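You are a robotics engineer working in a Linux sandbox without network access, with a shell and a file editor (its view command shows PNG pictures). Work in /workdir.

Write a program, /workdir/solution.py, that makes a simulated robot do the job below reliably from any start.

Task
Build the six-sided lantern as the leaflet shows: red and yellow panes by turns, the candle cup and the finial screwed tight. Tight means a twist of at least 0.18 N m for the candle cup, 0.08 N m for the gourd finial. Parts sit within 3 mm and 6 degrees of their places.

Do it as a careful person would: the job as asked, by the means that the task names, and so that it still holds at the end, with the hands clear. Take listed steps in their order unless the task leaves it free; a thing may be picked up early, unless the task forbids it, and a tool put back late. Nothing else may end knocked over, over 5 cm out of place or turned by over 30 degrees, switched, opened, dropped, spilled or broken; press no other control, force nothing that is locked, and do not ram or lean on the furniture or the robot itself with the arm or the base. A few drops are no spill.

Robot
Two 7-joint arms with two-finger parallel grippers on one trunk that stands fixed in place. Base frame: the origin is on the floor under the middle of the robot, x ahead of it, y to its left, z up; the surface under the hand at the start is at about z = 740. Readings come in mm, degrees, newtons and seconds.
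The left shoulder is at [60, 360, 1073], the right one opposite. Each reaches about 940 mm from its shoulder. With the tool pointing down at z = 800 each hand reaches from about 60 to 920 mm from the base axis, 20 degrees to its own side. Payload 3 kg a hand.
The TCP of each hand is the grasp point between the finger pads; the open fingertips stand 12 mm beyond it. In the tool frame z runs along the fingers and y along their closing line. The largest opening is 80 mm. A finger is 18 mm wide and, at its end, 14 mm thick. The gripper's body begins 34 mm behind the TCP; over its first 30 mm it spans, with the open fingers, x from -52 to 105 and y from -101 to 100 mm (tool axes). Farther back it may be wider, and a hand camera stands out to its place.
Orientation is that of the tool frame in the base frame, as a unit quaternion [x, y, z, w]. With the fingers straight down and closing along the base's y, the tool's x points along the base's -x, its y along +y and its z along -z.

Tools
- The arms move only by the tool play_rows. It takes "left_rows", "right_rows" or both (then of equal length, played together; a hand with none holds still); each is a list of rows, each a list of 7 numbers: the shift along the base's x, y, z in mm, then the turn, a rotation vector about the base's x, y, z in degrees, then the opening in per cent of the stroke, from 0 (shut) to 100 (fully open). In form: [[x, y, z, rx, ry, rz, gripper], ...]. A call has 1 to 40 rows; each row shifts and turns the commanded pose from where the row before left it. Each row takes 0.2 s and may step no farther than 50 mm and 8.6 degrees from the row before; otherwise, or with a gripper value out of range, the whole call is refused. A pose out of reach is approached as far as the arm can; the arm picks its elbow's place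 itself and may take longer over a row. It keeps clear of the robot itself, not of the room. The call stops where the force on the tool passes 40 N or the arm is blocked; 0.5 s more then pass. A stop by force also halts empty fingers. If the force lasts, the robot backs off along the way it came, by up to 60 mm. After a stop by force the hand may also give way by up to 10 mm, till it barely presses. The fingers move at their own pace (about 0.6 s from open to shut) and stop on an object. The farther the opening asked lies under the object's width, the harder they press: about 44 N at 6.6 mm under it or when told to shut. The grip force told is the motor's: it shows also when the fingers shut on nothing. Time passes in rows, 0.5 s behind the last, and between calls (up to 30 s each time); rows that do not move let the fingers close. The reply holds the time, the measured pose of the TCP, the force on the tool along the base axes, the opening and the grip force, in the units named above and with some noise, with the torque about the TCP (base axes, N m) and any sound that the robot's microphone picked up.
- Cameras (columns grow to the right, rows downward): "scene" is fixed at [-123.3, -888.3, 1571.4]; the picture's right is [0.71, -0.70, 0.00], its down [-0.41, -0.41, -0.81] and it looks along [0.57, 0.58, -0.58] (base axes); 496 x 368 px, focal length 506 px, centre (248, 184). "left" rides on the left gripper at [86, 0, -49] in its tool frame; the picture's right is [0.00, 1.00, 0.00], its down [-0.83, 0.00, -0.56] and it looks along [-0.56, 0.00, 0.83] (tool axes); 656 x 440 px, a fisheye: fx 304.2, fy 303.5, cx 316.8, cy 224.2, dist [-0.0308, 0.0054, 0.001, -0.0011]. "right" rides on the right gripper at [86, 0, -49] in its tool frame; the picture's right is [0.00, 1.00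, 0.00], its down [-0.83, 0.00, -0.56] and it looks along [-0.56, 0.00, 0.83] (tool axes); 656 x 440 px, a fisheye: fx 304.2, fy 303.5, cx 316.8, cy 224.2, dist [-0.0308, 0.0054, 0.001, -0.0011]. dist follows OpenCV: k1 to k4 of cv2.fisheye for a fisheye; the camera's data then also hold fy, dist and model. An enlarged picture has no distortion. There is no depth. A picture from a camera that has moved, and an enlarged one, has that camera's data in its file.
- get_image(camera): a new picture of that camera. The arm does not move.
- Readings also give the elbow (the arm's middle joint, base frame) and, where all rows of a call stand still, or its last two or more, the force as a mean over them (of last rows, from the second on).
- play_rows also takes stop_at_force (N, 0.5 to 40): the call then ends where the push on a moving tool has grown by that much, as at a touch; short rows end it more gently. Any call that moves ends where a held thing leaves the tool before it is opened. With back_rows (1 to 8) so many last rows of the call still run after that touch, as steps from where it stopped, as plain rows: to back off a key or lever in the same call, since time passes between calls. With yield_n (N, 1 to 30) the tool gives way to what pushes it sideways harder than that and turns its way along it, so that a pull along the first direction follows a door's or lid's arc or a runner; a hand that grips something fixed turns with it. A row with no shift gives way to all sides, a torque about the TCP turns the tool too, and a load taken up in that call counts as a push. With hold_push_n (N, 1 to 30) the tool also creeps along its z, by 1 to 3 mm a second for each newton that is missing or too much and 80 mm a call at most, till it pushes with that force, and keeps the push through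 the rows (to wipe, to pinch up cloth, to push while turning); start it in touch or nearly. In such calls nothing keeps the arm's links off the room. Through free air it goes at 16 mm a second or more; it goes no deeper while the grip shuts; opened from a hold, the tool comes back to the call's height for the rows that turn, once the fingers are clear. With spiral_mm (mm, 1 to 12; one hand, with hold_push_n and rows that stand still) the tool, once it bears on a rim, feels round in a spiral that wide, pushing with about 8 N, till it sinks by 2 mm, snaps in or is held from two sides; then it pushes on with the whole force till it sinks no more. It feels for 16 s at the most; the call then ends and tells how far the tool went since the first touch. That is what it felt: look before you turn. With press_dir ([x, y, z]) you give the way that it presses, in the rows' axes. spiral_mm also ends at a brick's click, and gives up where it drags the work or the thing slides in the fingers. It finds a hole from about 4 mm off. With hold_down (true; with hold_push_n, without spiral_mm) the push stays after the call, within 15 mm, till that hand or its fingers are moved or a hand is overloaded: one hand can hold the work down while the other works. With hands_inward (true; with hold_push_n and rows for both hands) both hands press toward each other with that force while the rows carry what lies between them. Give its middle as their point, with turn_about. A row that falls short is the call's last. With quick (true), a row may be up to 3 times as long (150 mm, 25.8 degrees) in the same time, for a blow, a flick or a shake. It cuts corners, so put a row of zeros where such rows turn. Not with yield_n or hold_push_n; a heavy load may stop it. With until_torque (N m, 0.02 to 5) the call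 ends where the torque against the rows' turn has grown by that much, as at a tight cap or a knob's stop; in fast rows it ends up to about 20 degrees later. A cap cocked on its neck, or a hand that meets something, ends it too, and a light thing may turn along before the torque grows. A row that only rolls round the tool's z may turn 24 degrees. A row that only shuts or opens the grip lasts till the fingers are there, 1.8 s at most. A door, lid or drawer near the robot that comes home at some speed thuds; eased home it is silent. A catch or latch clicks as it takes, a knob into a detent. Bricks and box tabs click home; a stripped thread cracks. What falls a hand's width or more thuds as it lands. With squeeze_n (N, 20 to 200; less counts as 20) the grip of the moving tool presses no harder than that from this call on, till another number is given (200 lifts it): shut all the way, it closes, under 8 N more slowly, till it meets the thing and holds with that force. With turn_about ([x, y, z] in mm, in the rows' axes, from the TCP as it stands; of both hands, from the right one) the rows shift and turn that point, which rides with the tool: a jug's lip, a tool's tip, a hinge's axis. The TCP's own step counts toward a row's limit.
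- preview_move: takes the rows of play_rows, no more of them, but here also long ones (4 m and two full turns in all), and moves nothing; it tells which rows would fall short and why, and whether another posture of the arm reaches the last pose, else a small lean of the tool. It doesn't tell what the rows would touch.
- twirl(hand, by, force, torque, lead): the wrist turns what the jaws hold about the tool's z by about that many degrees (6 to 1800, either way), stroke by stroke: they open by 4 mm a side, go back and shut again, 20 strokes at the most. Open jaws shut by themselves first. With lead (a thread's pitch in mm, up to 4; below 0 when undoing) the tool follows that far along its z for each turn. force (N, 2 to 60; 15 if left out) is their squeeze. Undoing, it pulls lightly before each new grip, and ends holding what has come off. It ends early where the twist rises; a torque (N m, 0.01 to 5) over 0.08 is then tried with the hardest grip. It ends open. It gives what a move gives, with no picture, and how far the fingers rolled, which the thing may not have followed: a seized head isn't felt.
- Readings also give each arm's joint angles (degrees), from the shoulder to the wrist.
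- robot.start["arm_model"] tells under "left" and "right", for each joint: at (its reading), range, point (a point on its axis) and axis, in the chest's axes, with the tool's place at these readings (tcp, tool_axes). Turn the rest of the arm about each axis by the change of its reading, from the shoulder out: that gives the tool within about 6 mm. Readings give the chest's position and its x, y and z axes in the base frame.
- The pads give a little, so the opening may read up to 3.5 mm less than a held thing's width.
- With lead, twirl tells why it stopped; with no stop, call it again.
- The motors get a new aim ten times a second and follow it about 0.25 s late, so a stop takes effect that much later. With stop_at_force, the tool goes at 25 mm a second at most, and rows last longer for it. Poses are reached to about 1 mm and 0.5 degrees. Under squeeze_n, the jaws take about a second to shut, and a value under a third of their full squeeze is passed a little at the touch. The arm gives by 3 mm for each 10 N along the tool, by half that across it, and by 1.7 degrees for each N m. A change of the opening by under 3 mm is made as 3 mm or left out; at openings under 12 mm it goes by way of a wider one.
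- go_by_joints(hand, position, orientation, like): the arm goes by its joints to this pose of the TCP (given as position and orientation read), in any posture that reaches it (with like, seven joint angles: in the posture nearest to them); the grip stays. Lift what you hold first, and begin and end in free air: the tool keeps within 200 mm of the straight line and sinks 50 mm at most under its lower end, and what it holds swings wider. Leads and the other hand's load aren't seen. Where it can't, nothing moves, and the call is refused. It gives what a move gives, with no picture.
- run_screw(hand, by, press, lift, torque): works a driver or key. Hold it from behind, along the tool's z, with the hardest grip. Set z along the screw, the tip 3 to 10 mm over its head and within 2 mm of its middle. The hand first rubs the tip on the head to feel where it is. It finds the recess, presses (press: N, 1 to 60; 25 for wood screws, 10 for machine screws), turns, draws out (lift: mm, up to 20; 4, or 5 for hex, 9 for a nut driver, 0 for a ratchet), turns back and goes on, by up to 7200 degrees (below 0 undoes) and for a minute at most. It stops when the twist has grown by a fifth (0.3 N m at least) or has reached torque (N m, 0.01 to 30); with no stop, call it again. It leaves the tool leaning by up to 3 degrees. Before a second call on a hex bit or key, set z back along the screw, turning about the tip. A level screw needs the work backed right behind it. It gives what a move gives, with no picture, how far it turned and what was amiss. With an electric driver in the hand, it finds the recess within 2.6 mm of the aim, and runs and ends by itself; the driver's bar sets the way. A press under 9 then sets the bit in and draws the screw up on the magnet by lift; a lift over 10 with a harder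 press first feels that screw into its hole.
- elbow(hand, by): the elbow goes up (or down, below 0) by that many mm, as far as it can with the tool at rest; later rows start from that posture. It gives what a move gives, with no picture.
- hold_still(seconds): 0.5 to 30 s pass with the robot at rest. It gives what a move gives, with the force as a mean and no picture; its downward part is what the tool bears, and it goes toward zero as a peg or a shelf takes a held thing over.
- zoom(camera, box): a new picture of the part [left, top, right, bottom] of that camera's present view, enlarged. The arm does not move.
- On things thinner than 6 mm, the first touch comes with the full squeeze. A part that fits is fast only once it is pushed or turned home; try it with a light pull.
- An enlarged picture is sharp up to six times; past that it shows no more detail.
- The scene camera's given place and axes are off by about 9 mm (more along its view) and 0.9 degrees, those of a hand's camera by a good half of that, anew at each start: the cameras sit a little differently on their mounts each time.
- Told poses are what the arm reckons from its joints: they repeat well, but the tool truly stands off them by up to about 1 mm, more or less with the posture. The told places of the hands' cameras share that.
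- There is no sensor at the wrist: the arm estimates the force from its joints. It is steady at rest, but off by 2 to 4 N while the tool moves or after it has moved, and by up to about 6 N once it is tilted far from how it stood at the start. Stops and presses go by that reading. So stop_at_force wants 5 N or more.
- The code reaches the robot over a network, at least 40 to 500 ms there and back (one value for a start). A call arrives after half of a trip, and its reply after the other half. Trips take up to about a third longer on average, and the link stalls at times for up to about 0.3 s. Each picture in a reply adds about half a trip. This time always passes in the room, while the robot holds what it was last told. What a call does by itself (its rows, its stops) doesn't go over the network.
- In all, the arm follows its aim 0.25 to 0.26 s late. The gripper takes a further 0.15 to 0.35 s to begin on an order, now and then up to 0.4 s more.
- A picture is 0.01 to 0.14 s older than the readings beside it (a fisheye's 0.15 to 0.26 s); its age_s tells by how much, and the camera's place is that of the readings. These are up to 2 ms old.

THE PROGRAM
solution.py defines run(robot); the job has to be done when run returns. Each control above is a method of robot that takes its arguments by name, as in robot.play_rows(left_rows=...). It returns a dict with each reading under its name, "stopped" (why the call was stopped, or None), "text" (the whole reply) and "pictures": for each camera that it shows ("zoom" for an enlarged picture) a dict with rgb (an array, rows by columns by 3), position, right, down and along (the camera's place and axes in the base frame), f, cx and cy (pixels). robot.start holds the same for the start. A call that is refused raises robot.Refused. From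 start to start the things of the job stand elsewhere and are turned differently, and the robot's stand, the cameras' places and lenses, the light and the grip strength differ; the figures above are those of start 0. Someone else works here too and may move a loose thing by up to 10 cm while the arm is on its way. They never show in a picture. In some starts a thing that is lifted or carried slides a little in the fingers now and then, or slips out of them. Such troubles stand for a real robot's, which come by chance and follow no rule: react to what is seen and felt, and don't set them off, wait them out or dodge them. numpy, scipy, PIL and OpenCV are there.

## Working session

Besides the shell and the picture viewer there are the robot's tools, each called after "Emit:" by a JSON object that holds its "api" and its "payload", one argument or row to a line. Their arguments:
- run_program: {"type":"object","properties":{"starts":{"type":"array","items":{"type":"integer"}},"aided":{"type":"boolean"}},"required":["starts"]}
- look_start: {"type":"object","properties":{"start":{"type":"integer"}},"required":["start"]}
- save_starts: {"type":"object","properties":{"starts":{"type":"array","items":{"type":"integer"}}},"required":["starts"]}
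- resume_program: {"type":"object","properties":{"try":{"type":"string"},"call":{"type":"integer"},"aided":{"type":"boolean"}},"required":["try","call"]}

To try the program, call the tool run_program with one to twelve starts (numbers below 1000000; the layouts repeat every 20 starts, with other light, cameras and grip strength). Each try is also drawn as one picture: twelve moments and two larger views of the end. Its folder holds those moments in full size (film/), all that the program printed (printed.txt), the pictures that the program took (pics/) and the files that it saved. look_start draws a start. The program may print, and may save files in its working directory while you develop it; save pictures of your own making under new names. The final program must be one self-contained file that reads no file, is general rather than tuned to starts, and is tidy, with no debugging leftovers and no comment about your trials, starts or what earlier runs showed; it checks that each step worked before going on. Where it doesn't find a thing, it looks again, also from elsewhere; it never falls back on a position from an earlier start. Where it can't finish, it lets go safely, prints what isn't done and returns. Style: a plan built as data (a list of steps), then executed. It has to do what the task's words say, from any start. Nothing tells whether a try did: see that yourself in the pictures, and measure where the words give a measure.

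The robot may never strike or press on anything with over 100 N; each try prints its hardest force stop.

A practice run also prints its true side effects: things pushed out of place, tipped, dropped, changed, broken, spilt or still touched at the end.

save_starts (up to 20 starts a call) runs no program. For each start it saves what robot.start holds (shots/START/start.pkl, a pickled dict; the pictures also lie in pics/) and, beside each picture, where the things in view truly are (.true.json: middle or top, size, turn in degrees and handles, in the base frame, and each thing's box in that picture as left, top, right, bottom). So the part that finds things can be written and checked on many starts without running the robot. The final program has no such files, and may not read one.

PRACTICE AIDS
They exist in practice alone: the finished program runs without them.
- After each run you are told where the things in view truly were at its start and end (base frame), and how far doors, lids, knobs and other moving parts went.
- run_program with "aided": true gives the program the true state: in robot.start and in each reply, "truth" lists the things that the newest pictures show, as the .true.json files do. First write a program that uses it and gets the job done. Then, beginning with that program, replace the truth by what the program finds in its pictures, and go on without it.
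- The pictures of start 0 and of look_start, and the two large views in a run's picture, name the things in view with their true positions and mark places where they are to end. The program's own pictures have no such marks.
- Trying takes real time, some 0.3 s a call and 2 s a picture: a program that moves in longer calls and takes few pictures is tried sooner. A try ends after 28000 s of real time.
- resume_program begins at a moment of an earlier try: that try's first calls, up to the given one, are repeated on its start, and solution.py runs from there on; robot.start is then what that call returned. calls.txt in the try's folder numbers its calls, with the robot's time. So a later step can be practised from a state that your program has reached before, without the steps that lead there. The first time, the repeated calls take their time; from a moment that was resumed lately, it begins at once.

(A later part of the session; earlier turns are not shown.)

```bash
cd /workdir && cat src/e_search.py && cat dev/layer.py mk.sh dev/lg.sh dev/sub.py
```

```text
# ------------------------------------------------------------------ finding things

def share_from_above(views, tints, height):
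    """For each cell, the share of the views that show one of the tints there."""
    shown, seen = from_above(views, [view.tinted(*tints) for view in views], height)
    return shown.sum(0) / np.maximum(seen.sum(0), 1)


def peaks(score, spacing, count):
    """The best cells of a map that lie at least this far apart."""
    cells = np.argwhere((score == ndimage.maximum_filter(score, int(2 * spacing / CELL) + 1)) & (score > 0))
    return [tuple(cell) for cell in cells[np.argsort(-score[tuple(cells.T)])[:count]]]


def match_blocks(terms, yaws, spacing, count):
    """The best poses on the table, with their scores, for a sum of map means over rectangles that turn with it."""
    reach = np.hypot(*np.abs([block for _, block, _ in terms]).reshape(-1, 2, 2).max((0, 2)))
    line = np.arange(-int(reach / CELL), int(reach / CELL) + 1) * CELL
    offsets = np.dstack(np.meshgrid(line, line, indexing="ij"))
    scores = []
    for yaw in yaws:
        x, y = np.moveaxis(offsets @ turn(z=yaw)[:2, :2], 2, 0)
        score = 0
        for layer, (x0, x1, y0, y1), weight in terms:
            kernel = ((x >= x0) & (x <= x1) & (y >= y0) & (y <= y1)).astype(np.float32)
            score += weight * cv2.filter2D(layer.astype(np.float32), -1, kernel / kernel.sum(),
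                                           borderType=cv2.BORDER_CONSTANT)
        scores.append(score)
    best, which = np.max(scores, 0), np.argmax(scores, 0)
    return [(best[cell], shift(*GRID[cell]) @ turn(z=yaws[which[cell]])) for cell in peaks(best, spacing, count)]


def find_leaflets(views, world):
    """The leaflets' poses, by the long straight foot of their printed sides, which face the robot."""
    bare = bare_felt(views) & world.table
    paper = share_from_above(views, ("cream", "grey"), 0) * (world.table & ~bare)
    terms = [(paper, (-205, 205, -94, -30), 1.0), (bare, (-205, 205, -94, -80), -2.0),
             (bare, (-205, 205, -115, -99), 0.7), (bare, (-235, -215, -94, -30), 0.25),
             (bare, (215, 235, -94, -30), 0.25)]
    return [pose for score, pose in match_blocks(terms, np.arange(-126, -53, 3.0), 300, 2) if score > 0.95]


def find_holder(views, world):
    """Fits the holder by its footprint and the edges of the panes that lean in it."""
    bare, rack = bare_felt(views) & world.table, world.assembly(world.the(HOLDER))
    wood = share_from_above(views, ("beech", "red", "rosewood"), 15) * (world.table & ~bare)
    terms = [(wood, (-100, 100, -48, 48), 1.0), (bare, (-100, 100, -48, 48), -3.0),
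             (bare, (-100, 100, -68, -53), 0.3), (bare, (-100, 100, 53, 68), 0.3),
             (bare, (-118, -105, -48, 48), 0.2), (bare, (105, 118, -48, 48), 0.2)]
    fits = [fit_pose(rack, views, pose @ turn(z=side), (6, 6, 0, 0, 0, 2.5), count=200)
            for _, pose in match_blocks(terms, np.arange(-180, 0, 5.0), 100, 3) for side in (0, 180)]
    return max(fits, key=lambda fit: fit.support, default=Fit(np.zeros(6), 0.0, 0))


def redness(pane, views, world):
    """From 1, where all that shows of a pane's window is red, to -1, where it is yellow."""
    window = apply(pane.pose, [(x, 0, z) for x in np.linspace(-16, 16, 7) for z in np.linspace(30, 106, 14)])
    others = joined(thing.kind.shape.moved(thing.pose) for thing in world.standing(pane))
    votes = []
    for view in views:
        to_camera, pixels = inverse(view.camera), view.pixels(window)
        shows = view.inside(pixels) & ~hidden(apply(to_camera, window), (others + view.hand()).moved(to_camera))
        colour = view.tinted("red").astype(np.float32) - view.tinted("brass")
        votes += list(sample(colour, pixels[None])[0, shows])
    return float(np.sum(votes) / (np.abs(votes).sum() + 3))


def disguises(kind):
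    """All the tints that a kind can show, in its trim or under glare."""
    extra = {"rosewood": ("cream", "red"), "beech": ("cream", "brass"), "brass": ("cream",)}
    return (*kind.tints, *extra.get(kind.tints[0], ()), *(("rosewood", "cream") if kind in PANES else ()))


def evidence(view, kind, world, others=0.0):
    """1 where the picture has the kind's colour and no known thing accounts for that, -1 on the felt.

    Other colours that nothing accounts for count as much as asked; all counts less beyond the felt's rim.
    """
    likely, strange = view.tinted(*kind.tints), view.open_pixels & ~view.tinted("felt")
    for thing in world.standing():
        free = ~view.silhouette(thing.hull, 3)
        likely &= free | view.tinted(*set(kind.tints) - set(disguises(thing.kind)))
        strange &= free
    on_table = view.silhouette(GRID[world.table & ~ndimage.binary_erosion(world.table)])
    worth = np.where(on_table, np.maximum(likely, others * strange), likely * (0.9 if "brass" in kind.tints else 0.2))
    return (worth - view.tinted("felt")).astype(np.float32)


def likely_spots(kind, views, world, heights, count):
    """The points, best first, at which the views agree on a patch of the kind's colour and size."""
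    images = [evidence(view, kind, world) for view in views]
    votes = []
    for height in heights:
        shown, seen = from_above(views, images, height)
        votes.append((shown.sum(0) + shown.min(0).clip(None, 0)) / np.maximum(seen.sum(0), 2))
    size = min(kind.radius, kind.bounds[1, 0] * 1.3) / CELL
    votes = ndimage.gaussian_filter(np.clip(votes, 0, None), (0, size * 0.45, size * 0.45))
    score = votes.max(0) - ndimage.gaussian_filter(votes.max(0), size * 1.5)
    score *= ndimage.binary_dilation(world.table, iterations=8) * (score > 0.06)
    return [GRID[cell] + UP * heights[votes[:, cell[0], cell[1]].argmax()] for cell in peaks(score, size * CELL, count)]


def around(point, radius):
    """Points on a ball."""
    return point + radius * unit(np.array(list(itertools.product((-1, -0.4, 0.4, 1), repeat=3))))


class Silhouettes:
    """What several views show of a kind around a point, to rate poses by."""

    def __init__(self, kind, point, views, world):
        self.kind, self.views = kind, views
        ball = around(point, kind.radius * 1.15 + 8)
        self.images = [np.minimum(evidence(view, kind, world, 0.5), view.silhouette(ball))[::2, ::2].copy()
                       for view in views]
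        self.masses = [image.clip(0).sum() for image in self.images]

    def overlap(self, pose):
        """How well the kind's outline at a pose matches them, up to 1."""
        points, total = apply(pose, self.kind.hull), 0.0
        for view, image, mass in zip(self.views, self.images, self.masses):
            corners = np.clip(view.pixels(points) / 2, -3000, 3000).astype(np.int32)
            mask = cv2.fillConvexPoly(np.zeros(image.shape, np.uint8), cv2.convexHull(corners), 1)
            area = cv2.countNonZero(mask)
            total += 2 * cv2.mean(image, mask)[0] * area / max(area + mass, 1)
        return total / len(self.views)


def resting(kind, pose):
    """The pose raised or lowered until the thing touches the table."""
    return shift(z=TABLE - apply(pose, kind.hull)[:, 2].min()) @ pose


def misalignment(kind, pose, other):
    """The angle between two poses, leaving out turns that make no difference to the kind."""
    between = inverse(pose) @ other
    spin = wrap(bearing((aligning(between[:3, 2], UP) @ between)[:3, 0]), kind.symmetry) if kind.symmetry else 0
    return float(np.hypot(tilt(between), spin))


def distinct(kind, scored, count):
    """The first scored poses that are turned clearly otherwise than those before them."""
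    kept = []
    for score, pose in scored:
        if len(kept) < count and all(misalignment(kind, pose, other) > 14 for _, other in kept):
            kept.append((score, pose))
    return kept


def refit(thing, pose, views, world, doubt, anyhow=False):
    """Fits a thing's edges from a pose on; unless it may be anyhow, it keeps its height and how it rests."""
    kind = thing.kind
    middle = shift(*kind.middle)
    rock = 2 * doubt if anyhow else 2.0 if tilt(pose) > 0.01 else 0.0
    spin = min(2 * doubt, 250 * doubt / kind.radius, 15) if kind.symmetry or rock else 0.0
    near = [other.kind.shape.moved(other.pose).plain() for other in world.standing(thing, *world.riders(thing))
            if norm(other.middle - apply(pose, kind.middle)) < other.kind.radius + kind.radius + 90]
    fit = fit_pose(world.assembly(thing).moved(inverse(middle)), views, pose @ middle,
                   (doubt, doubt, doubt if anyhow else 0.4, rock, rock, spin), joined(near) if near else None,
                   searches=2 if doubt < 5 else 3)
    fit.pose = fit.pose @ inverse(middle)
    return fit


def recognise(thing, point, views, world, anyhow=False):
    """Fits a missing thing near a point: standing or lying on the table or, from two views, perched anyhow."""
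    kind = thing.kind
    shown = Silhouettes(kind, point, views, world)
    ray = unit(point - origin(views[0].camera))
    freedom = np.ones(6) if anyhow else np.array([1, 1, 0, 0, 0, 1])
    rests = [0] if kind in (BASE, ROOF) else [90] if kind in PANES else [0, 180] if kind is PAN else [0, 90, 90, 90, 180]

    def seed():
        lean, spin = RANDOM.uniform(0, [180, 360]) if anyhow else (RANDOM.choice(rests), 0)
        pose = turn(z=RANDOM.uniform(0, 360)) @ turn(x=lean) @ turn(z=spin) @ shift(*-kind.middle)
        height = point[2] if anyhow else apply(resting(kind, pose), kind.middle)[2]
        return shift(*(point + ray * (height - point[2]) / ray[2])) @ pose

    def jittered(pose, scale):
        step = RANDOM.standard_normal(6) * scale * np.repeat([2 + kind.radius / 10, 12], 3) * freedom
        pose = nudged(pose @ shift(*kind.middle), step) @ shift(*-kind.middle)
        pose = max(pose, resting(kind, pose), key=lambda frame: frame[2, 3])
        return shown.overlap(pose), pose

    def score(pair):
        return pair[0]

    trials = sorted((jittered(seed(), 1.0) for _ in range(1200 if anyhow else 150)), key=score, reverse=True)
    climbers = distinct(kind, trials, 10 if anyhow else 5)
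    for scale in np.geomspace(1.0, 0.15, 90 if anyhow else 30):
        climbers = [max(pair, jittered(pair[1], scale), key=score) for pair in climbers]
    fits = [refit(thing, pose, views, world, 3.0 if anyhow else 2.0, anyhow)
            for overlap, pose in climbers if overlap > max(map(score, climbers)) - 0.15]
    for fit in fits:
        fit.support *= np.clip(shown.overlap(fit.pose) / 0.7, 0, 1.3)
    return max(fits, key=lambda fit: fit.support)


# ================= development layer
import time as _time, pickle as _pickle, traceback as _tb
np.set_printoptions(precision=1, suppress=True, linewidth=200)
_D = dict(t=0, n=0, truth=[], fits=[], depth=0, log=None, job=None, pic=0)
def _log(*a):
    if _D['log'] is None: _D['log'] = open('log.txt', 'w')
    print('%4d %6.1f' % (_D['n'], _D['t']), ' ' * _D['depth'], *a, file=_D['log']); _D['log'].flush()
def _ps(p): return 'None' if p is None else '%s tilt %.1f yaw %.1f' % (origin(p), tilt(p), bearing(p[:3, 0]))
def _truth(thing):
    key = {'red pane': 'red', 'yellow pane': 'yellow', 'candle': 'battery'}.get(thing.kind.name, thing.kind.name)
    c = [t for t in _D['truth'] if key in t['name']]
    if not c or thing.pose is None: return ''
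    m = apply(thing.pose, thing.kind.middle); t = min(c, key=lambda t: norm(m - t['centre']))
    return ' | err %s true %s tilt %s yaw %s' % (m - t['centre'], t['centre'], t.get('tilt'), t.get('yaw'))
_call = Arm.call
def _call2(self, control, **k):
    r = _call(self, control, **k); _D['n'] += 1; _D['t'] = r.get('t', _D['t'])
    if r.get('pictures') and 'truth' in r: _D['truth'] = r['truth']
    if control == 'play_rows':
        o = {a: b for a, b in k.items() if not a.endswith('_rows')}
        snd = [l for l in r['text'].split('\n') if 'sound' in l.lower() or 'heard' in l.lower()]
        if snd or not _D.get('quiet') and (r['stopped'] or o):
            _log('  play', len(k[self.side + '_rows']), o, '->', (r['stopped'] or '').replace('stopped in ','').replace('the force on the tool','force').replace(' hand): the','').replace(' hand):','')[:44], origin(self.pose), 'yaw %.0f' % self.twist(self.pose), 'F', self.read('wrist_force'), 'T', self.read('torque'), 'w', self.opening, *snd)
    if control == 'preview_move' and 'every row is in reach' not in r['text']: _log('  preview', r['text'][:200].replace('\n', ' '))
    return r
Arm.call = _call2
_fit_state = fit_state
def fit_state(shape, views, place, *a, **k):
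    f = _fit_state(shape, views, place, *a, **k); _D['fits'].append((f, shape, views, place)); return f
def _overlay(tag, item):
    f, shape, views, place = item; ims = []
    for v, F in zip(views, place(f.state)):
        img = (255 * (v.rgb[:, :, ::-1] / 255.) ** .7).astype('u1').copy()
        try:
            e, s = visible_marks(v, shape, F, v.hand(), 500); P = shape.corners[e[:, 0]] * (1 - s) + shape.corners[e[:, 1]] * s
            for u in np.rint(v.project(apply(F, P))).astype(int): img[u[1], u[0]] = (0, 255, 255)
        except Exception: pass
        ims.append(img)
    H = max(i.shape[0] for i in ims)
    cv2.imwrite('o%04d_%s.jpg' % (_D['n'], tag.replace(' ', '_')), np.hstack([np.pad(i, ((0, H - i.shape[0]), (0, 0), (0, 0))) for i in ims[:3]]))
def _wrap(cls, name, after=None, overlay=False):
    f = getattr(cls, name)
    def g(self, *a, **k):
        desc = ' '.join(x.kind.name if isinstance(x, (Thing, Seat)) else x.side if isinstance(x, Arm) else str(np.round(x)) if isinstance(x, np.ndarray) and x.ndim == 1 else '' for x in a)
        _log('>' + name, desc); _D['depth'] += 1; n0 = len(_D['fits']); c0 = _time.process_time(); r = None
        try:
            r = f(self, *a, **k); return r
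        except Trouble as e:
            _log('!!', name, e); raise
        finally:
            fits = _D['fits'][n0:]
            if overlay and fits:
                own = [x for x in fits if x[2] is fits[0][2] or x[2][0] is fits[0][2][0]]
                best = own[-1] if name == 'confirm' else max(own, key=lambda x: x[0].support)
                _log('fits', ['%.2f' % x[0].support for x in own][:14], 'state', best[0].state); _overlay(name + '_' + desc[:12].strip('[ '), best)
            if after:
                try: after(self, r, *a)
                except Exception as e: _log('after?', repr(e))
            if _time.process_time() - c0 > 8 and (overlay or name.startswith('plan')): _log('cpu %.0f' % (_time.process_time() - c0))
            _D['depth'] -= 1
            if _D['depth'] == 0: del _D['fits'][:]
    setattr(cls, name, g)
def _show(self, r, thing, *a): _log('=', thing.kind.name, _ps(thing.pose), _truth(thing))
def _all(self, r, *a):
    for t in self.world.things: _log('=', t.kind.name, _ps(t.pose), _truth(t))
    cv2.imwrite('map.png', (self.world.table * 80 + self.world.clutter * 120 + np.any([covered(t.hull) for t in self.world.standing()], 0) * 50).astype('u1')[::-1, ::-1])
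def _grip(self, r):
    p = self.arm.held
    if p: _log('= in hand', origin(inverse(p.local)), difference(np.eye(4), p.local @ turn(y=180))[3:], 'pose', _ps(p.pose), _truth(p))
def _gr(self, g, *a):
    if g: _log('= grasp', g.arm.side, 'tool', origin(g.tool), 'z', g.tool[:3, 2].round(2).tolist(), 'yaw %.0f' % g.arm.twist(g.tool), 'in part', origin(g.frame), 'w', g.width, g.opening, 'merit %.0f' % g.merit)
for _n in ('mount', 'screw', 'bring_near', 'take', 'insert', 'set_down', 'recover', 'line_up', 'grip'): _wrap(Builder, _n)
_wrap(Builder, 'plan_grasp', _gr); _wrap(Builder, 'plan_resting')
_wrap(Lookout, 'survey', _all); _wrap(Lookout, 'search', _show); _wrap(Lookout, 'check', _show, True); _wrap(Lookout, 'confirm', _show, True)
_wrap(Lookout, 'measure_grip', _grip, True); _wrap(Lookout, 'calibrate', None, True); _wrap(Lookout, 'examine', None, True)
_mt = Arm.mean_torque
def _mt2(self, **k):
    _D['quiet'] = 1; r = _mt(self, **k); _D['quiet'] = 0; _log('mean torque %.2f' % r, origin(self.pose), 'yaw %.0f' % self.twist(self.pose)); return r
Arm.mean_torque = _mt2
_recognise = recognise
def recognise(thing, point, views, world, anyhow=False):
    f = _recognise(thing, point, views, world, anyhow); _log('recognise', thing.kind.name, anyhow, '%.2f' % f.support, _ps(f.pose)); return f
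PLAN = [(n, getattr(Builder, a.__name__), *r) for n, a, *r in PLAN]
def _save(builder, tag):
    w = builder.world; ix = lambda h: None if h is None else h.side if isinstance(h, Arm) else w.things.index(h)
    S = [x[2] for x in PLAN if len(x) > 2]
    st = dict(things=[(t.kind.name, t.local, ix(t.host), S.index(t.seat) if t.seat in S else None, t.last_pose) for t in w.things], maps=(w.table, w.clutter, w.seen),
              arms=[(a.mount, a.calibrated, a.felt, a.asked) for a in builder.arms], arm=builder.arm.side, n=_D['n'])
    _pickle.dump(st, open('state_%s.pkl' % tag, 'wb'))
def _restore(builder, path):
    st = _pickle.load(open(path, 'rb')); w = builder.world; S = [x[2] for x in PLAN if len(x) > 2]
    K = {k.name: k for k in (BASE, HOLDER, LEAFLET, ROOF, RED, YELLOW, PAN, CUP, CANDLE, FINIAL)}; A = {a.side: a for a in builder.arms}
    w.things = [Thing(K[t[0]], t[1]) for t in st['things']]
    for t, (_, _, h, s, l) in zip(w.things, st['things']):
        t.host = None if h is None else A[h] if isinstance(h, str) else w.things[h]; t.seat = None if s is None else S[s]; t.last_pose = l
    w.table, w.clutter, w.seen = st['maps']
    for a, x in zip(builder.arms, st['arms']): a.mount, a.calibrated, a.felt, a.asked = x
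    builder.arm = A[st['arm']]; _D['n'] = st['n']
_carry_out = carry_out
def carry_out(builder, name, action, *arguments):
    i = [s[0] for s in PLAN].index(name)
    if i < _FROM: return True
    if i == _FROM and _STATE: _restore(builder, _STATE)
    if i > _UNTIL: return True
    _log('#### step', i, name); _save(builder, '%02d' % i)
    try: return _carry_out(builder, name, action, *arguments)
    except Exception:
        _log(_tb.format_exc()); raise
_run = run
def run(robot):
    if _STATE:
        r = robot.hold_still(seconds=.5); robot.start.update({k: v for k, v in r.items() if k != 'pictures'})
        robot.start['pictures'] = {s: robot.get_image(camera=s)['pictures'][s] for s in HANDS}; robot.start.setdefault('chest position', [0, 0, 1073])
    _run(robot); _log('end cpu %.0f' % _time.process_time())
#!/bin/bash
# mk.sh [until] [from state.pkl]   development build
cd /workdir
{ cat src/*.py; echo; echo "_UNTIL=${1:-99}; _FROM=${2:-0}; _STATE=None"; 
  if [ -n "$3" ]; then echo "import base64,zlib; open('resume.pkl','wb').write(zlib.decompress(base64.b64decode('$(python -c "import base64,zlib,sys;print(base64.b64encode(zlib.compress(open('$3','rb').read())).decode())")'))); _STATE='resume.pkl'"; fi
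  cat dev/layer.py; cat /tmp/extra.py 2>/dev/null; } > solution.py
python -c "exec(open('solution.py').read().replace(\"open('resume.pkl'\",\"open('/tmp/resume.pkl'\"))" && echo built
#!/bin/bash
# lg.sh run from to : compact log between call numbers
awk -v a=$2 -v b=$3 '$1>=a && $1<=b' /workdir/runs/$1*/log.txt | grep -v -e "squeeze_n" -e "'stop_at_force': \(10\|8\)} ->  " -e '>grip' -e '>line_up' -e '>plan_grasp' -e '>measure_grip' | sed "s/ T \[[^]]*\]//; s/'stop_at_force'/saf/; s/'hold_push_n'/push/; s/'until_torque'/ut/; s/  */ /g" | cut -c1-${W:-175}
def sub(p,*pairs):
    p='/workdir/'+p; s=open(p).read()
    for a,b in pairs:
        assert a in s,(p,a)
        s=s.replace(a,b)
    open(p,'w').write(s)
def cut(p,a,b,new):
    p='/workdir/'+p; s=open(p).read(); i=s.index(a); j=s.index(b,i) if b else len(s); open(p,'w').write(s[:i]+new+s[j:])
```

```bash
cd /workdir && ls runs | tail -8 && ls runs/019_start46 | head -30 && dev/lg.sh 019_start46 225 330
```

```text
017_start41
018_start38
018_start40
018_start41
019_start42
019_start43
019_start46
019_start47
calls.txt
film
film.png
log.txt
map.png
o0018_calibrate_.jpg
o0021_examine_664._-260..jpg
o0023_examine_556._-416..jpg
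o0025_examine_512._-340..jpg
o0027_examine_504._-492..jpg
o0031_check_drip_pan.jpg
o0039_measure_grip_.jpg
o0041_check_base.jpg
o0042_measure_grip_.jpg
o0053_measure_grip_.jpg
o0057_confirm_drip_pan.jpg
o0061_check_candle_cup.jpg
o0069_measure_grip_.jpg
o0071_check_base.jpg
o0072_measure_grip_.jpg
o0077_measure_grip_.jpg
o0081_confirm_candle_cup.jpg
o0094_check_base.jpg
o0172_check_base.jpg
o0205_check_base.jpg
o0227_confirm_candle_cup.jpg
o0231_check_candle.jpg
o0237_measure_grip_.jpg
o0239_check_base.jpg
o0240_measure_grip_.jpg
 225 365.0 >confirm candle cup
 227 366.8 fits ['0.15', '0.90'] state [ 1.8 1.3 -0.8 -0. -0. -0.1]
 227 366.8 = candle cup [ 747.6 -140.5 773.3] tilt 0.0 yaw 33.6 | err [-2.4 -1.5 -0.7] true [750.0, -139.0, 791.0] tilt 0 yaw -126.0
 227 366.8 #### step 4 bring the base within reach of the panes
 227 366.8 >bring_near 
 227 366.8 #### step 5 stand the candle in the cup
 227 366.8 >mount candle
 227 366.8 >take candle candle
 228 366.8 = grasp right tool [ 506.2 -492.6 782.7] z [0.0, -0.0, -1.0] yaw -76 in part [ 0. 0. 44.] w 22 46 merit 30
 230 375.9 >check candle
 231 375.9 fits ['0.69'] state [ 0.3 -0.2 -1.2 0. 0. 0. ]
 231 375.9 = candle [ 506.5 -492.7 738.8] tilt 0.0 yaw 148.7 | err [-0.5 -0.7 -1.2] true [507.0, -492.0, 775.0] tilt 0 yaw 107.0
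 234 381.4 play 3 {saf: 7} -> [ 506.6 -492.9 782.8] yaw -76 F [-0.5, 1.7, -0.7] w 45.7
 236 384.6 play 5 {saf: 25} -> [ 506.1 -492.4 804. ] yaw -76 F [-1.2, 1.8, -1.0] w 22.0
 237 384.6 fits ['0.64', '0.64', '0.64', '0.63'] state [-0.3 -0.2 0.4 0.1 -1.1 0.1]
 237 384.6 = in hand [ 0.1 -0.3 44.4] [ -1.2 -0.6 135. ] pose [ 506.3 -493.8 759.6] tilt 1.4 yaw 148.8 | err [ 0.1 -1. -1.4] true [506.0, -492.0, 796.0] tilt 0 yaw 107.0
 237 384.6 >insert candle
 238 389.3 >check base
 239 389.3 fits ['0.19', '0.81'] state [ 2.7 1.2 -0.3 0. 0. -16.3]
 239 389.3 = base [ 750.3 -139.2 739.7] tilt 0.0 yaw 17.3 | err [ 0.3 -0.2 -0.3] true [750.0, -139.0, 763.0] tilt 0 yaw 138.0
 240 389.3 fits ['0.65', '0.64', '0.65', '0.64'] state [-0.2 0. 0.1 0.1 0.2 -0.2]
 240 389.3 = in hand [ 0.3 -0.4 44.5] [ -1. -0.7 135. ] pose [ 747.4 -139.4 821. ] tilt 0.4 yaw -176.6 | err [ 0.5 -0.6 -2. ] true [747.0, -139.0, 858.0] tilt 2 yaw 141.0
 241 391.3 >check base
 242 391.3 fits ['0.82'] state [-0.4 -0.5 -0.4 0. 0. 0.2]
 242 391.3 = base [ 749.9 -139.8 739.6] tilt 0.0 yaw 17.5 | err [-0.1 -0.8 -0.4] true [750.0, -139.0, 763.0] tilt 0 yaw 138.0
 243 391.3 fits ['0.65', '0.63', '0.65', '0.65'] state [ 0.3 -0. -0.2 -0.1 -0.1 0. ]
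 243 391.3 = in hand [ 0.1 -0.3 44.4] [ -1.2 -0.6 135. ] pose [ 749.9 -139.5 820.3] tilt 0.2 yaw -177.7 | err [-0.2 -1.6 -1.7] true [750.0, -138.0, 857.0] tilt 1 yaw 140.0
 253 404.6 play 13 {saf: 7} -> row 13 (right force changed by as much as wa [ 749.9 -139.4 835. ] yaw -42 F [0.3, 1.1, 0.8] w 22.0
 254 404.6 fits ['0.53', '0.52', '0.51', '0.47'] state [ 0.5 -0. -0.2 -0. 0.9 0. ]
 254 404.6 = in hand [-0.3 0. 44.2] [ -0.2 -0.2 135. ] pose [ 749.3 -139.1 790.8] tilt 0.6 yaw -177.2 | err [-0.4 -1.3 -1.2] true [750.0, -138.0, 827.0] tilt 1 yaw 141.0
 256 407.8 >confirm candle 
 258 409.6 fits ['0.81', '0.92'] state [-0.3 0.1 -1. 0.6 0.6 -0.6]
 258 409.6 = candle [ 749.9 -139.8 791.6] tilt 0.0 yaw -177.5 | err [ 0.9 -1.8 -0.4] true [749.0, -138.0, 827.0] tilt 0 yaw 141.0
 258 409.6 #### step 6 stand red pane 1 in its slot
 258 409.6 >mount red pane
 258 409.6 >take red pane red pane
 259 409.6 = grasp right tool [633.5 -2.9 857.4] z [-0.1, -0.01, -0.99] yaw 93 in part [ -0. -0. 112.] w 6 30 merit 27
 261 416.7 >check holder
 262 416.7 fits ['0.75'] state [ 0.6 1.3 -0.7 0. 0. -0.2]
 262 416.7 = holder [585.9 68.1 739.3] tilt 0.0 yaw -87.3 | err [-0.1 0.1 -0.7] true [586.0, 68.0, 750.0] tilt 0 yaw -87.0
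 267 423.7 play 4 {saf: 7} -> [633.9 -1.7 856.7] yaw 93 F [-0.7, -0.1, -0.7] w 29.0
 269 427.1 play 5 {saf: 25} -> [636.6 -1.6 878. ] yaw 93 F [-1.0, 1.7, -0.4] w 5.9
 270 427.1 fits ['0.78'] state [-1.9 0.1 -0.3 -0.1 -2.2 -0.3]
 270 427.1 = in hand [ 1.9 0.1 111.8] [ -3.5 0.1 179.6] pose [624.2 3.9 767. ] tilt 6.5 yaw -87.2 | err [-0.3 3. -0.8] true [631.0, -1.0, 827.0] tilt 6 yaw -87.0
 270 427.1 >insert red pane
 271 430.8 >check base
 272 430.8 fits ['0.83'] state [-0.7 1.2 -0.5 0. 0. -0. ]
 272 430.8 = base [ 749.2 -138.5 739.5] tilt 0.0 yaw 17.4 | err [ 0.2 -0.5 -0.5] true [749.0, -138.0, 763.0] tilt 0 yaw 138.0
 273 430.8 fits ['0.78'] state [ 1.9 -0.1 -2.1 -0.1 -2.3 0.1]
 273 430.8 = in hand [ 0.2 -0. 109.5] [ -7. 0.2 179.7] pose [729.5 -64.8 787.5] tilt 2.5 yaw -162.6 | err [4. 0.5 1. ] true [723.0, -66.0, 846.0] tilt 2 yaw -163.0
 285 444.3 play 12 {saf: 7} -> row 5 (right force changed by as much as was [734.8 -93.2 881.7] yaw 17 F [-1.6, 2.0, 0.2] w 5.9
 286 444.3 fits ['0.75'] state [ 0.5 -0.2 -0.1 -0.2 0.6 0.5]
 286 444.3 = in hand [ -0.2 -0.2 109.4] [ 6.1 -0.4 -179.6] pose [733.8 -93.3 772.3] tilt 0.4 yaw -163.1 | err [3.3 0.6 1.8] true [731.0, -94.0, 830.0] tilt 4 yaw -163.0
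 288 447.8 >check base
 289 447.8 fits ['0.84'] state [-0.1 -0.1 -0.4 0. 0. -0. ]
 289 447.8 = base [ 749. -138.6 739.6] tilt 0.0 yaw 17.4 | err [ 0. -0.6 -0.4] true [749.0, -138.0, 763.0] tilt 0 yaw 138.0
 290 447.8 fits ['0.77'] state [-0.3 -0. -0.1 0.2 -0.6 0.1]
 290 447.8 = in hand [ 0.1 -0.3 109.3] [ 7. -0.2 -179.5] pose [726.7 -64.1 784.1] tilt 0.2 yaw -162.8 | err [ 4.5 -0. 1.6] true [722.0, -64.0, 842.0] tilt 4 yaw -162.0
 300 459.2 play 12 {saf: 7} -> row 5 (right force changed by as much as was [735.1 -92.1 881.6] yaw 18 F [-0.9, 1.6, 0.2] w 5.9
 301 476.4 play 3 {push: 8, 'spiral_mm': 3, 'press_dir': [0, 0, -1]} -> [737. -93.2 880.3] yaw 18 F [-0.9, 2.7, 6.0] w 5.9
 302 476.4 fits ['0.77'] state [-0.6 -0.1 -0.8 0.1 -0.7 0.4]
 302 476.4 = in hand [ 0.7 -0.4 108.5] [ 8.2 -0. -179. ] pose [739.6 -92.4 771.8] tilt 1.1 yaw -162.8 | err [7.6 1.1 1.3] true [731.0, -94.0, 830.0] tilt 6 yaw -162.0
 303 477.9 !! insert the right hand did not arrive: out of reach
 303 477.9 !! mount the right hand did not arrive: out of reach
 303 477.9 >recover 
 303 477.9 >set_down 
 303 477.9 >insert red pane
 304 481.3 >check holder
 305 481.3 fits ['0.79'] state [-0.2 -0.5 -0.4 0. 0. 0.8]
 305 481.3 = holder [585.7 67.6 739.6] tilt 0.0 yaw -86.6 | err [-0.3 -0.4 -0.4] true [586.0, 68.0, 750.0] tilt 0 yaw -87.0
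 306 481.3 fits ['0.70', '0.78', '0.77', '0.79'] state [-2.1 0.4 1.8 0. 6.3 -1. ]
 306 481.3 = in hand [ 2.9 0.1 110.3] [ 1.7 0. 179.7] pose [622.8 -12.7 801. ] tilt 6.3 yaw -86.0 | err [ 0.1 3.8 -0.9] true [622.0, -10.0, 861.0] tilt 8 yaw -86.0
 316 492.9 play 12 {saf: 7} -> row 5 (right force changed by as much as was [623.5 -4.2 869.8] yaw 93 F [0.4, 0.4, 0.5] w 5.9
 317 492.9 fits ['0.81'] state [-0.7 0. -0.4 -0.1 -0.8 0. ]
 317 492.9 = in hand [ 3.5 0.1 109.9] [ 0.4 0.1 179.7] pose [622.9 0.5 759.9] tilt 0.6 yaw -86.5 | err [0.1 4.9 0.4] true [623.0, -5.0, 819.0] tilt 1 yaw -87.0
 319 496.0 >check holder
 320 496.0 fits ['0.77'] state [ 0.7 0.7 -0.7 0. 0. -0.5]
 320 496.0 = holder [586.4 68.3 739.3] tilt 0.0 yaw -87.1 | err [ 0.4 0.3 -0.7] true [586.0, 68.0, 750.0] tilt 0 yaw -87.0
 321 496.0 fits ['0.82'] state [ 0.4 -0. 0. 0.1 0.6 -0. ]
 321 496.0 = in hand [ 3.1 0.1 110. ] [ 1.4 0. 179.7] pose [623.2 -3.8 772. ] tilt 0.8 yaw -87.0 | err [ 0.2 4. -0.5] true [623.0, -7.0, 832.0] tilt 2 yaw -87.0
 328 504.2 play 12 {saf: 7} -> row 5 (right force changed by as much as was [623.7 -4.6 869.7] yaw 93 F [-0.8, 1.3, 0.0] w 5.9
 329 521.3 play 3 {push: 8, 'spiral_mm': 3, 'press_dir': [0, 0, -1]} -> [623. -5.5 868.4] yaw 93 F [0.7, 4.9, 7.9] w 5.9
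 330 521.3 fits ['0.83'] state [ 1. -0. -0. 0.2 0.6 0.2]
 330 521.3 = in hand [ 2.1 0. 109.9] [ 2.3 -0.3 179.9] pose [624. -2.9 758.5] tilt 0.7 yaw -87.0 | err [-0.6 5.8 -1. ] true [624.0, -9.0, 819.0] tilt 4 yaw -87.0
```

```bash
cd /workdir && cat dev/mont.py; cd runs/019_start46 && python -c "
import cv2,numpy as np
ims=[cv2.imread(f) for f in ['o0270_measure_grip_.jpg','o0273_measure_grip_.jpg','o0290_measure_grip_.jpg','o0321_measure_grip_.jpg']]
print([i.shape for i in ims])
H=max(i.shape[0] for i in ims)
cv2.imwrite('/tmp/m.png',np.hstack([np.pad(i,((0,H-i.shape[0]),(0,4),(0,0))) for i in ims]))
"; ls pics | head -5; ls pics | wc -l
```

```text
import sys,cv2,numpy as np,glob,os
# mont.py dir cols scale names...
d=sys.argv[1]; cols=int(sys.argv[2]); sc=float(sys.argv[3]); ims=[]
for n in sys.argv[4:]:
    for f in sorted(glob.glob(os.path.join(d,n if n.endswith(('.png','.jpg')) else n+'.png'))):
        i=cv2.imread(f); k=656*sc/i.shape[1]; i=cv2.resize(i,(int(656*sc),int(i.shape[0]*k)),interpolation=cv2.INTER_AREA if k<1 else cv2.INTER_CUBIC)
        g=float(os.environ.get('G',0.75)); i=(255*(i/255.)**g).astype(np.uint8)
        cv2.putText(i,os.path.basename(f)[:-4],(3,14),0,0.45,(255,255,0),1); ims.append(i)
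H=max(i.shape[0] for i in ims); ims=[np.pad(i,((0,H-i.shape[0]),(0,0),(0,0))) for i in ims]
while len(ims)%cols: ims.append(ims[0]*0)
cv2.imwrite('/tmp/m.png',np.vstack([np.hstack(ims[r:r+cols]) for r in range(0,len(ims),cols)]))
[(656, 656, 3), (656, 656, 3), (656, 656, 3), (656, 656, 3)]
000_left.json
000_left.png
000_right.json
000_right.png
000_scene.json
110
```

View /tmp/m.png

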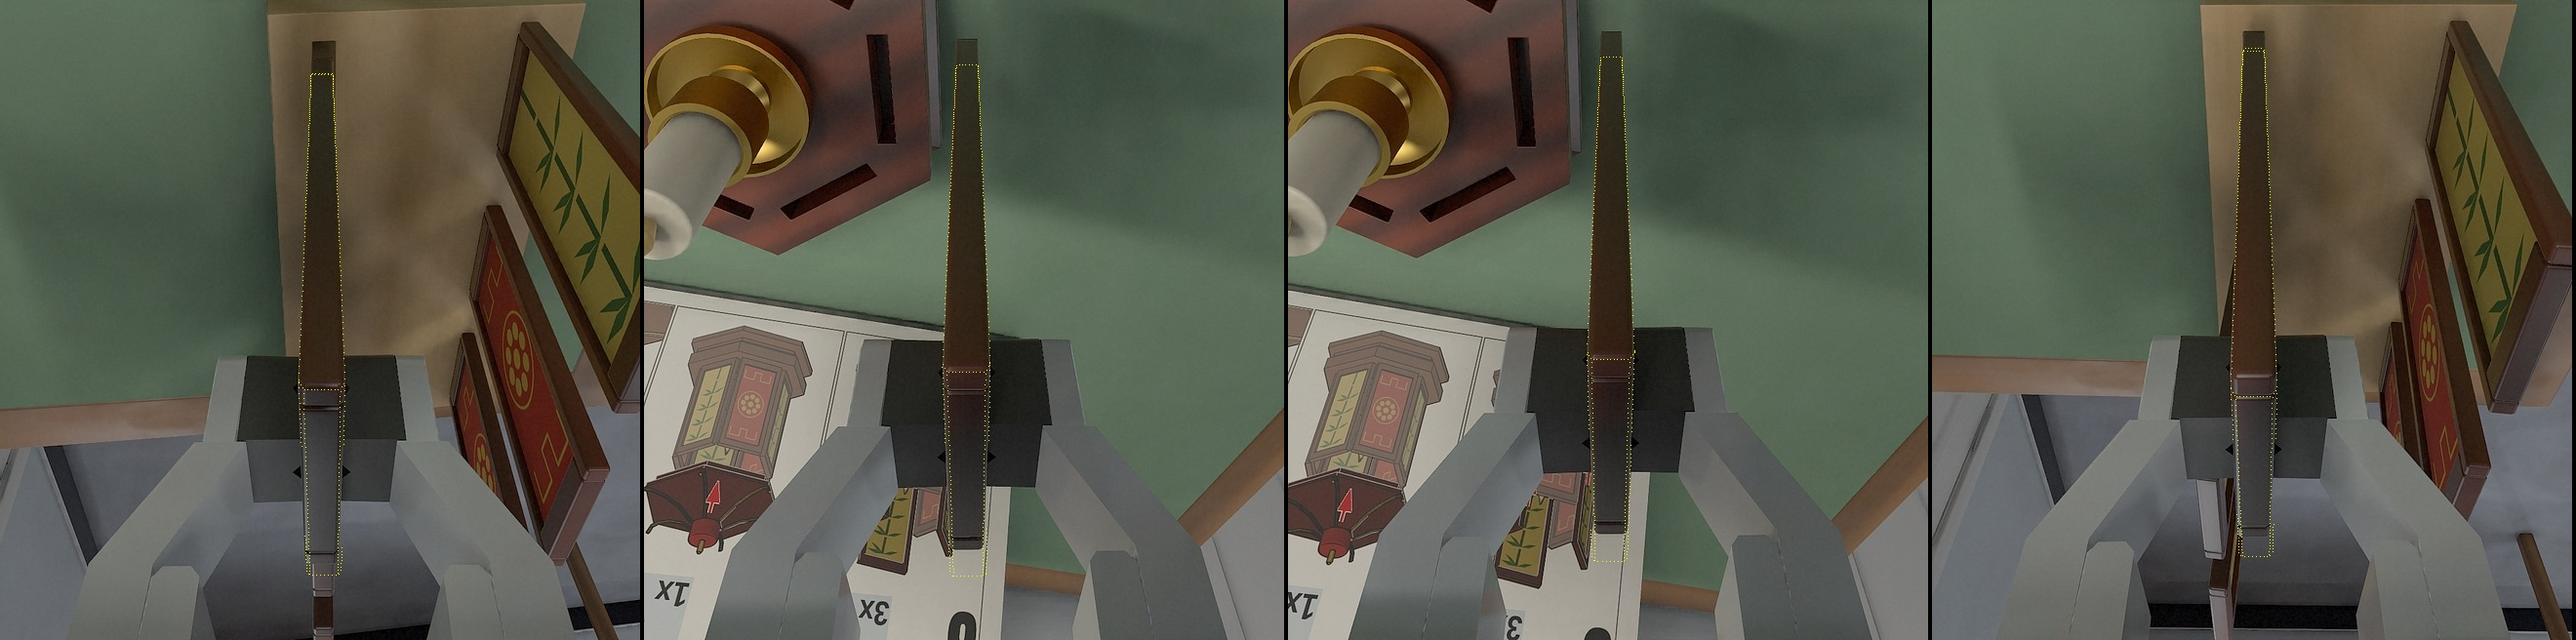

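```bash
cd /workdir/runs/019_start46 && ls pics | tr '\n' ' ' | cut -c1-1500; echo; sed -n 268,274p calls.txt | cut -c1-160; cat ../../dev/core.py
```

```text
000_left.json 000_left.png 000_right.json 000_right.png 000_scene.json 000_scene.png 004_right.json 004_right.png 006_right.json 006_right.png 009_right.json 009_right.png 011_right.json 011_right.png 014_right.json 014_right.png 017_zoom.json 017_zoom.png 020_zoom.json 020_zoom.png 021_right.json 021_right.png 023_zoom.json 023_zoom.png 024_right.json 024_right.png 027_zoom.json 027_zoom.png 030_zoom.json 030_zoom.png 032_zoom.json 032_zoom.png 035_zoom.json 035_zoom.png 040_zoom.json 040_zoom.png 050_zoom.json 050_zoom.png 052_zoom.json 052_zoom.png 053_zoom.json 053_zoom.png 066_zoom.json 066_zoom.png 071_zoom.json 071_zoom.png 076_zoom.json 076_zoom.png 086_zoom.json 086_zoom.png 088_zoom.json 088_zoom.png 090_zoom.json 090_zoom.png 095_zoom.json 095_zoom.png 100_zoom.json 100_zoom.png 115_zoom.json 115_zoom.png 203_zoom.json 203_zoom.png 238_zoom.json 238_zoom.png 262_zoom.json 262_zoom.png 266_zoom.json 266_zoom.png 273_zoom.json 273_zoom.png 275_zoom.json 275_zoom.png 276_zoom.json 276_zoom.png 278_zoom.json 278_zoom.png 279_zoom.json 279_zoom.png 290_zoom.json 290_zoom.png 295_zoom.json 295_zoom.png 299_zoom.json 299_zoom.png 307_zoom.json 307_zoom.png 310_zoom.json 310_zoom.png 311_zoom.json 311_zoom.png 324_zoom.json 324_zoom.png 327_zoom.json 327_zoom.png 328_zoom.json 328_zoom.png 341_zoom.json 341_zoom.png 345_zoom.json 345_zoom.png 346_zoom.json 346_zoom.png 357_zoom.json 357_zoom.png 360_zoom.json 360_zoom.png 361_zoom.json 361_zoom.png 371_zoom.json 371_zoom.p

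268 425.3 s play_rows
269 427.1 s play_rows
270 427.2 s zoom
271 430.8 s play_rows
272 430.9 s zoom
273 431.0 s zoom
274 433.0 s play_rows
import pickle,glob,sys,time,json
for f in sorted(glob.glob('/workdir/src/*.py')): exec(compile(open(f).read(),f,'exec'))
np.set_printoptions(precision=3,suppress=True,linewidth=170)
def told(p):
    T=np.eye(4); A=np.c_[p['right'],p['down'],p['along']]; u,_,v=np.linalg.svd(A); T[:3,:3]=u@v; T[:3,3]=p['position']; return T
NOM=np.eye(4); NOM[:3,:3]=np.array([[0,1,0],[-.8269,0,-.5624],[-.5624,0,.8269]]).T; NOM[:3,3]=[86,0,-48.6]
def mkview(p,corr=np.eye(4),usetool=False):
    C=told(p); tool=C@inverse(NOM)
    if usetool:
        tool=placed(tool,p['tool'][0]); C=tool@NOM
    return View(p,C@corr,tool,p['width'])
def draw(view,shape,pose,others=None,img=None,col=(0,255,255),n=900,g=.7,scale=1):
    if img is None:
        img=(255*(view.rgb[:,:,::-1]/255.)**g).astype('u1').copy()
        if scale!=1: img=cv2.resize(img,None,fx=scale,fy=scale,interpolation=cv2.INTER_CUBIC)
    F=inverse(view.camera)@pose; o=view.hand()+others if others else view.hand()
    e,s=visible_marks(view,shape,F,o,n); P=shape.corners[e[:,0]]*(1-s)+shape.corners[e[:,1]]*s
    for u in view.project(apply(F,P)):
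        u=(u+.5)*scale-.5; img[int(round(u[1])),int(round(u[0]))]=col
    return img
def show(ims,cols=3,sc=1,f='/tmp/m.png'):
    H=max(i.shape[0] for i in ims);W=max(i.shape[1] for i in ims); ims=[np.pad(i,((0,H-i.shape[0]),(0,W-i.shape[1]),(0,0))) for i in ims]
    while len(ims)%cols: ims.append(ims[0]*0)
    m=np.vstack([np.hstack(ims[r:r+cols]) for r in range(0,len(ims),cols)])
    if sc!=1: m=cv2.resize(m,None,fx=sc,fy=sc,interpolation=cv2.INTER_AREA)
    cv2.imwrite(f,m)
def shapefit(make,p0,free,views,place,spread,others=None,iters=5,count=700,reach=8,pspread=2.,x0=None,widths=(3,2,1.5,1.2,1,1),lens=False):
    """joint fit of shape numbers and state; place(x)-> model->camera frames"""
    p=dict(p0); spread=np.array(spread,float); x=np.zeros(len(spread)) if x0 is None else x0.copy(); fr=np.flatnonzero(spread)
    for it in range(iters):
        sh=make(**p); vs=[make(**{**p,k:p[k]+.01}).corners for k in free]
        m=Marks.__new__(Marks); m.views=views; m.parts=[]
        F=[place(x)]+[place(x+.01*np.eye(len(x))[k]) for k in fr]
        for i,v in enumerate(views):
            e,s=visible_marks(v,sh,F[0][i],v.hand()+others if others else v.hand(),count)
            pt=lambda C:C[e[:,0]]*(1-s)+C[e[:,1]]*s
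            P=pt(sh.corners); u=v.project(apply(F[0][i],P))
            al=unit(v.project(apply(F[0][i],P+.05*unit(sh.corners[e[:,1]]-sh.corners[e[:,0]])))-u); n=al[:,::-1]*[1,-1]
            J=[v.project(apply(f[i],P)) for f in F[1:]]+[v.project(apply(F[0][i],pt(C))) for C in vs]
            if lens: J+=[v.centre+(u-v.centre)*1.0001,u+[.01,0],u+[0,.01]]
            m.parts.append((u,n,np.stack([((j-u)*n).sum(1)/.01 for j in J],1)))
        m.slopes=np.vstack([q[2] for q in m.parts]); m.scan(reach)
        sp=np.r_[spread[fr],np.full(len(free),pspread),[1,1,1] if lens else []]
        st,w=m.settle(np.zeros(len(sp)),np.r_[-x[fr],np.zeros(len(sp)-len(fr))],sp,widths)
        x[fr]+=st[:len(fr)]
        for k,d in zip(free,st[len(fr):]): p[k]+=d
        if lens:
            for v in views: v.focal=v.focal*(1+st[-3]/100); v.centre=v.centre+st[-2:]
    r=m.found-m.slopes@st; sd=np.sqrt(np.diag(np.linalg.inv(m.certainty)))
    print('support %.2f rms %.2f'%(w.mean(),np.sqrt((w*r*r).sum()/w.sum())),{k:(round(float(p[k]),2),round(float(d),2)) for k,d in zip(free,sd[len(fr):])})
    return p,x
```

```bash
cd /workdir/runs/019_start46/pics && cat 311_zoom.json; echo; python -c "
import cv2,numpy as np
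ims=[]
for f in ['307','311','328']:
    i=cv2.imread(f+'_zoom.png'); i=(255*(i/255.)**.55).astype('u1')
    a=cv2.resize(i[10:110,290:370],None,fx=5,fy=5,interpolation=cv2.INTER_CUBIC); b=cv2.resize(i[340:440,290:370],None,fx=5,fy=5,interpolation=cv2.INTER_CUBIC); c=cv2.resize(i[510:610,290:370],None,fx=5,fy=5,interpolation=cv2.INTER_CUBIC)
    ims.append(np.hstack([a,b,c]))
cv2.imwrite('/tmp/m.png',np.vstack(ims))
"
```

```text
{"position": [644.7, -91.1, 948.8], "right": [-0.2947, 0.9556, -0.0014], "down": [0.808, 0.25, 0.5335], "along": [0.5102, 0.156, -0.8458], "f": 613.1, "cx": 335.9, "cy": 162.8, "age_s": 0.24}
```

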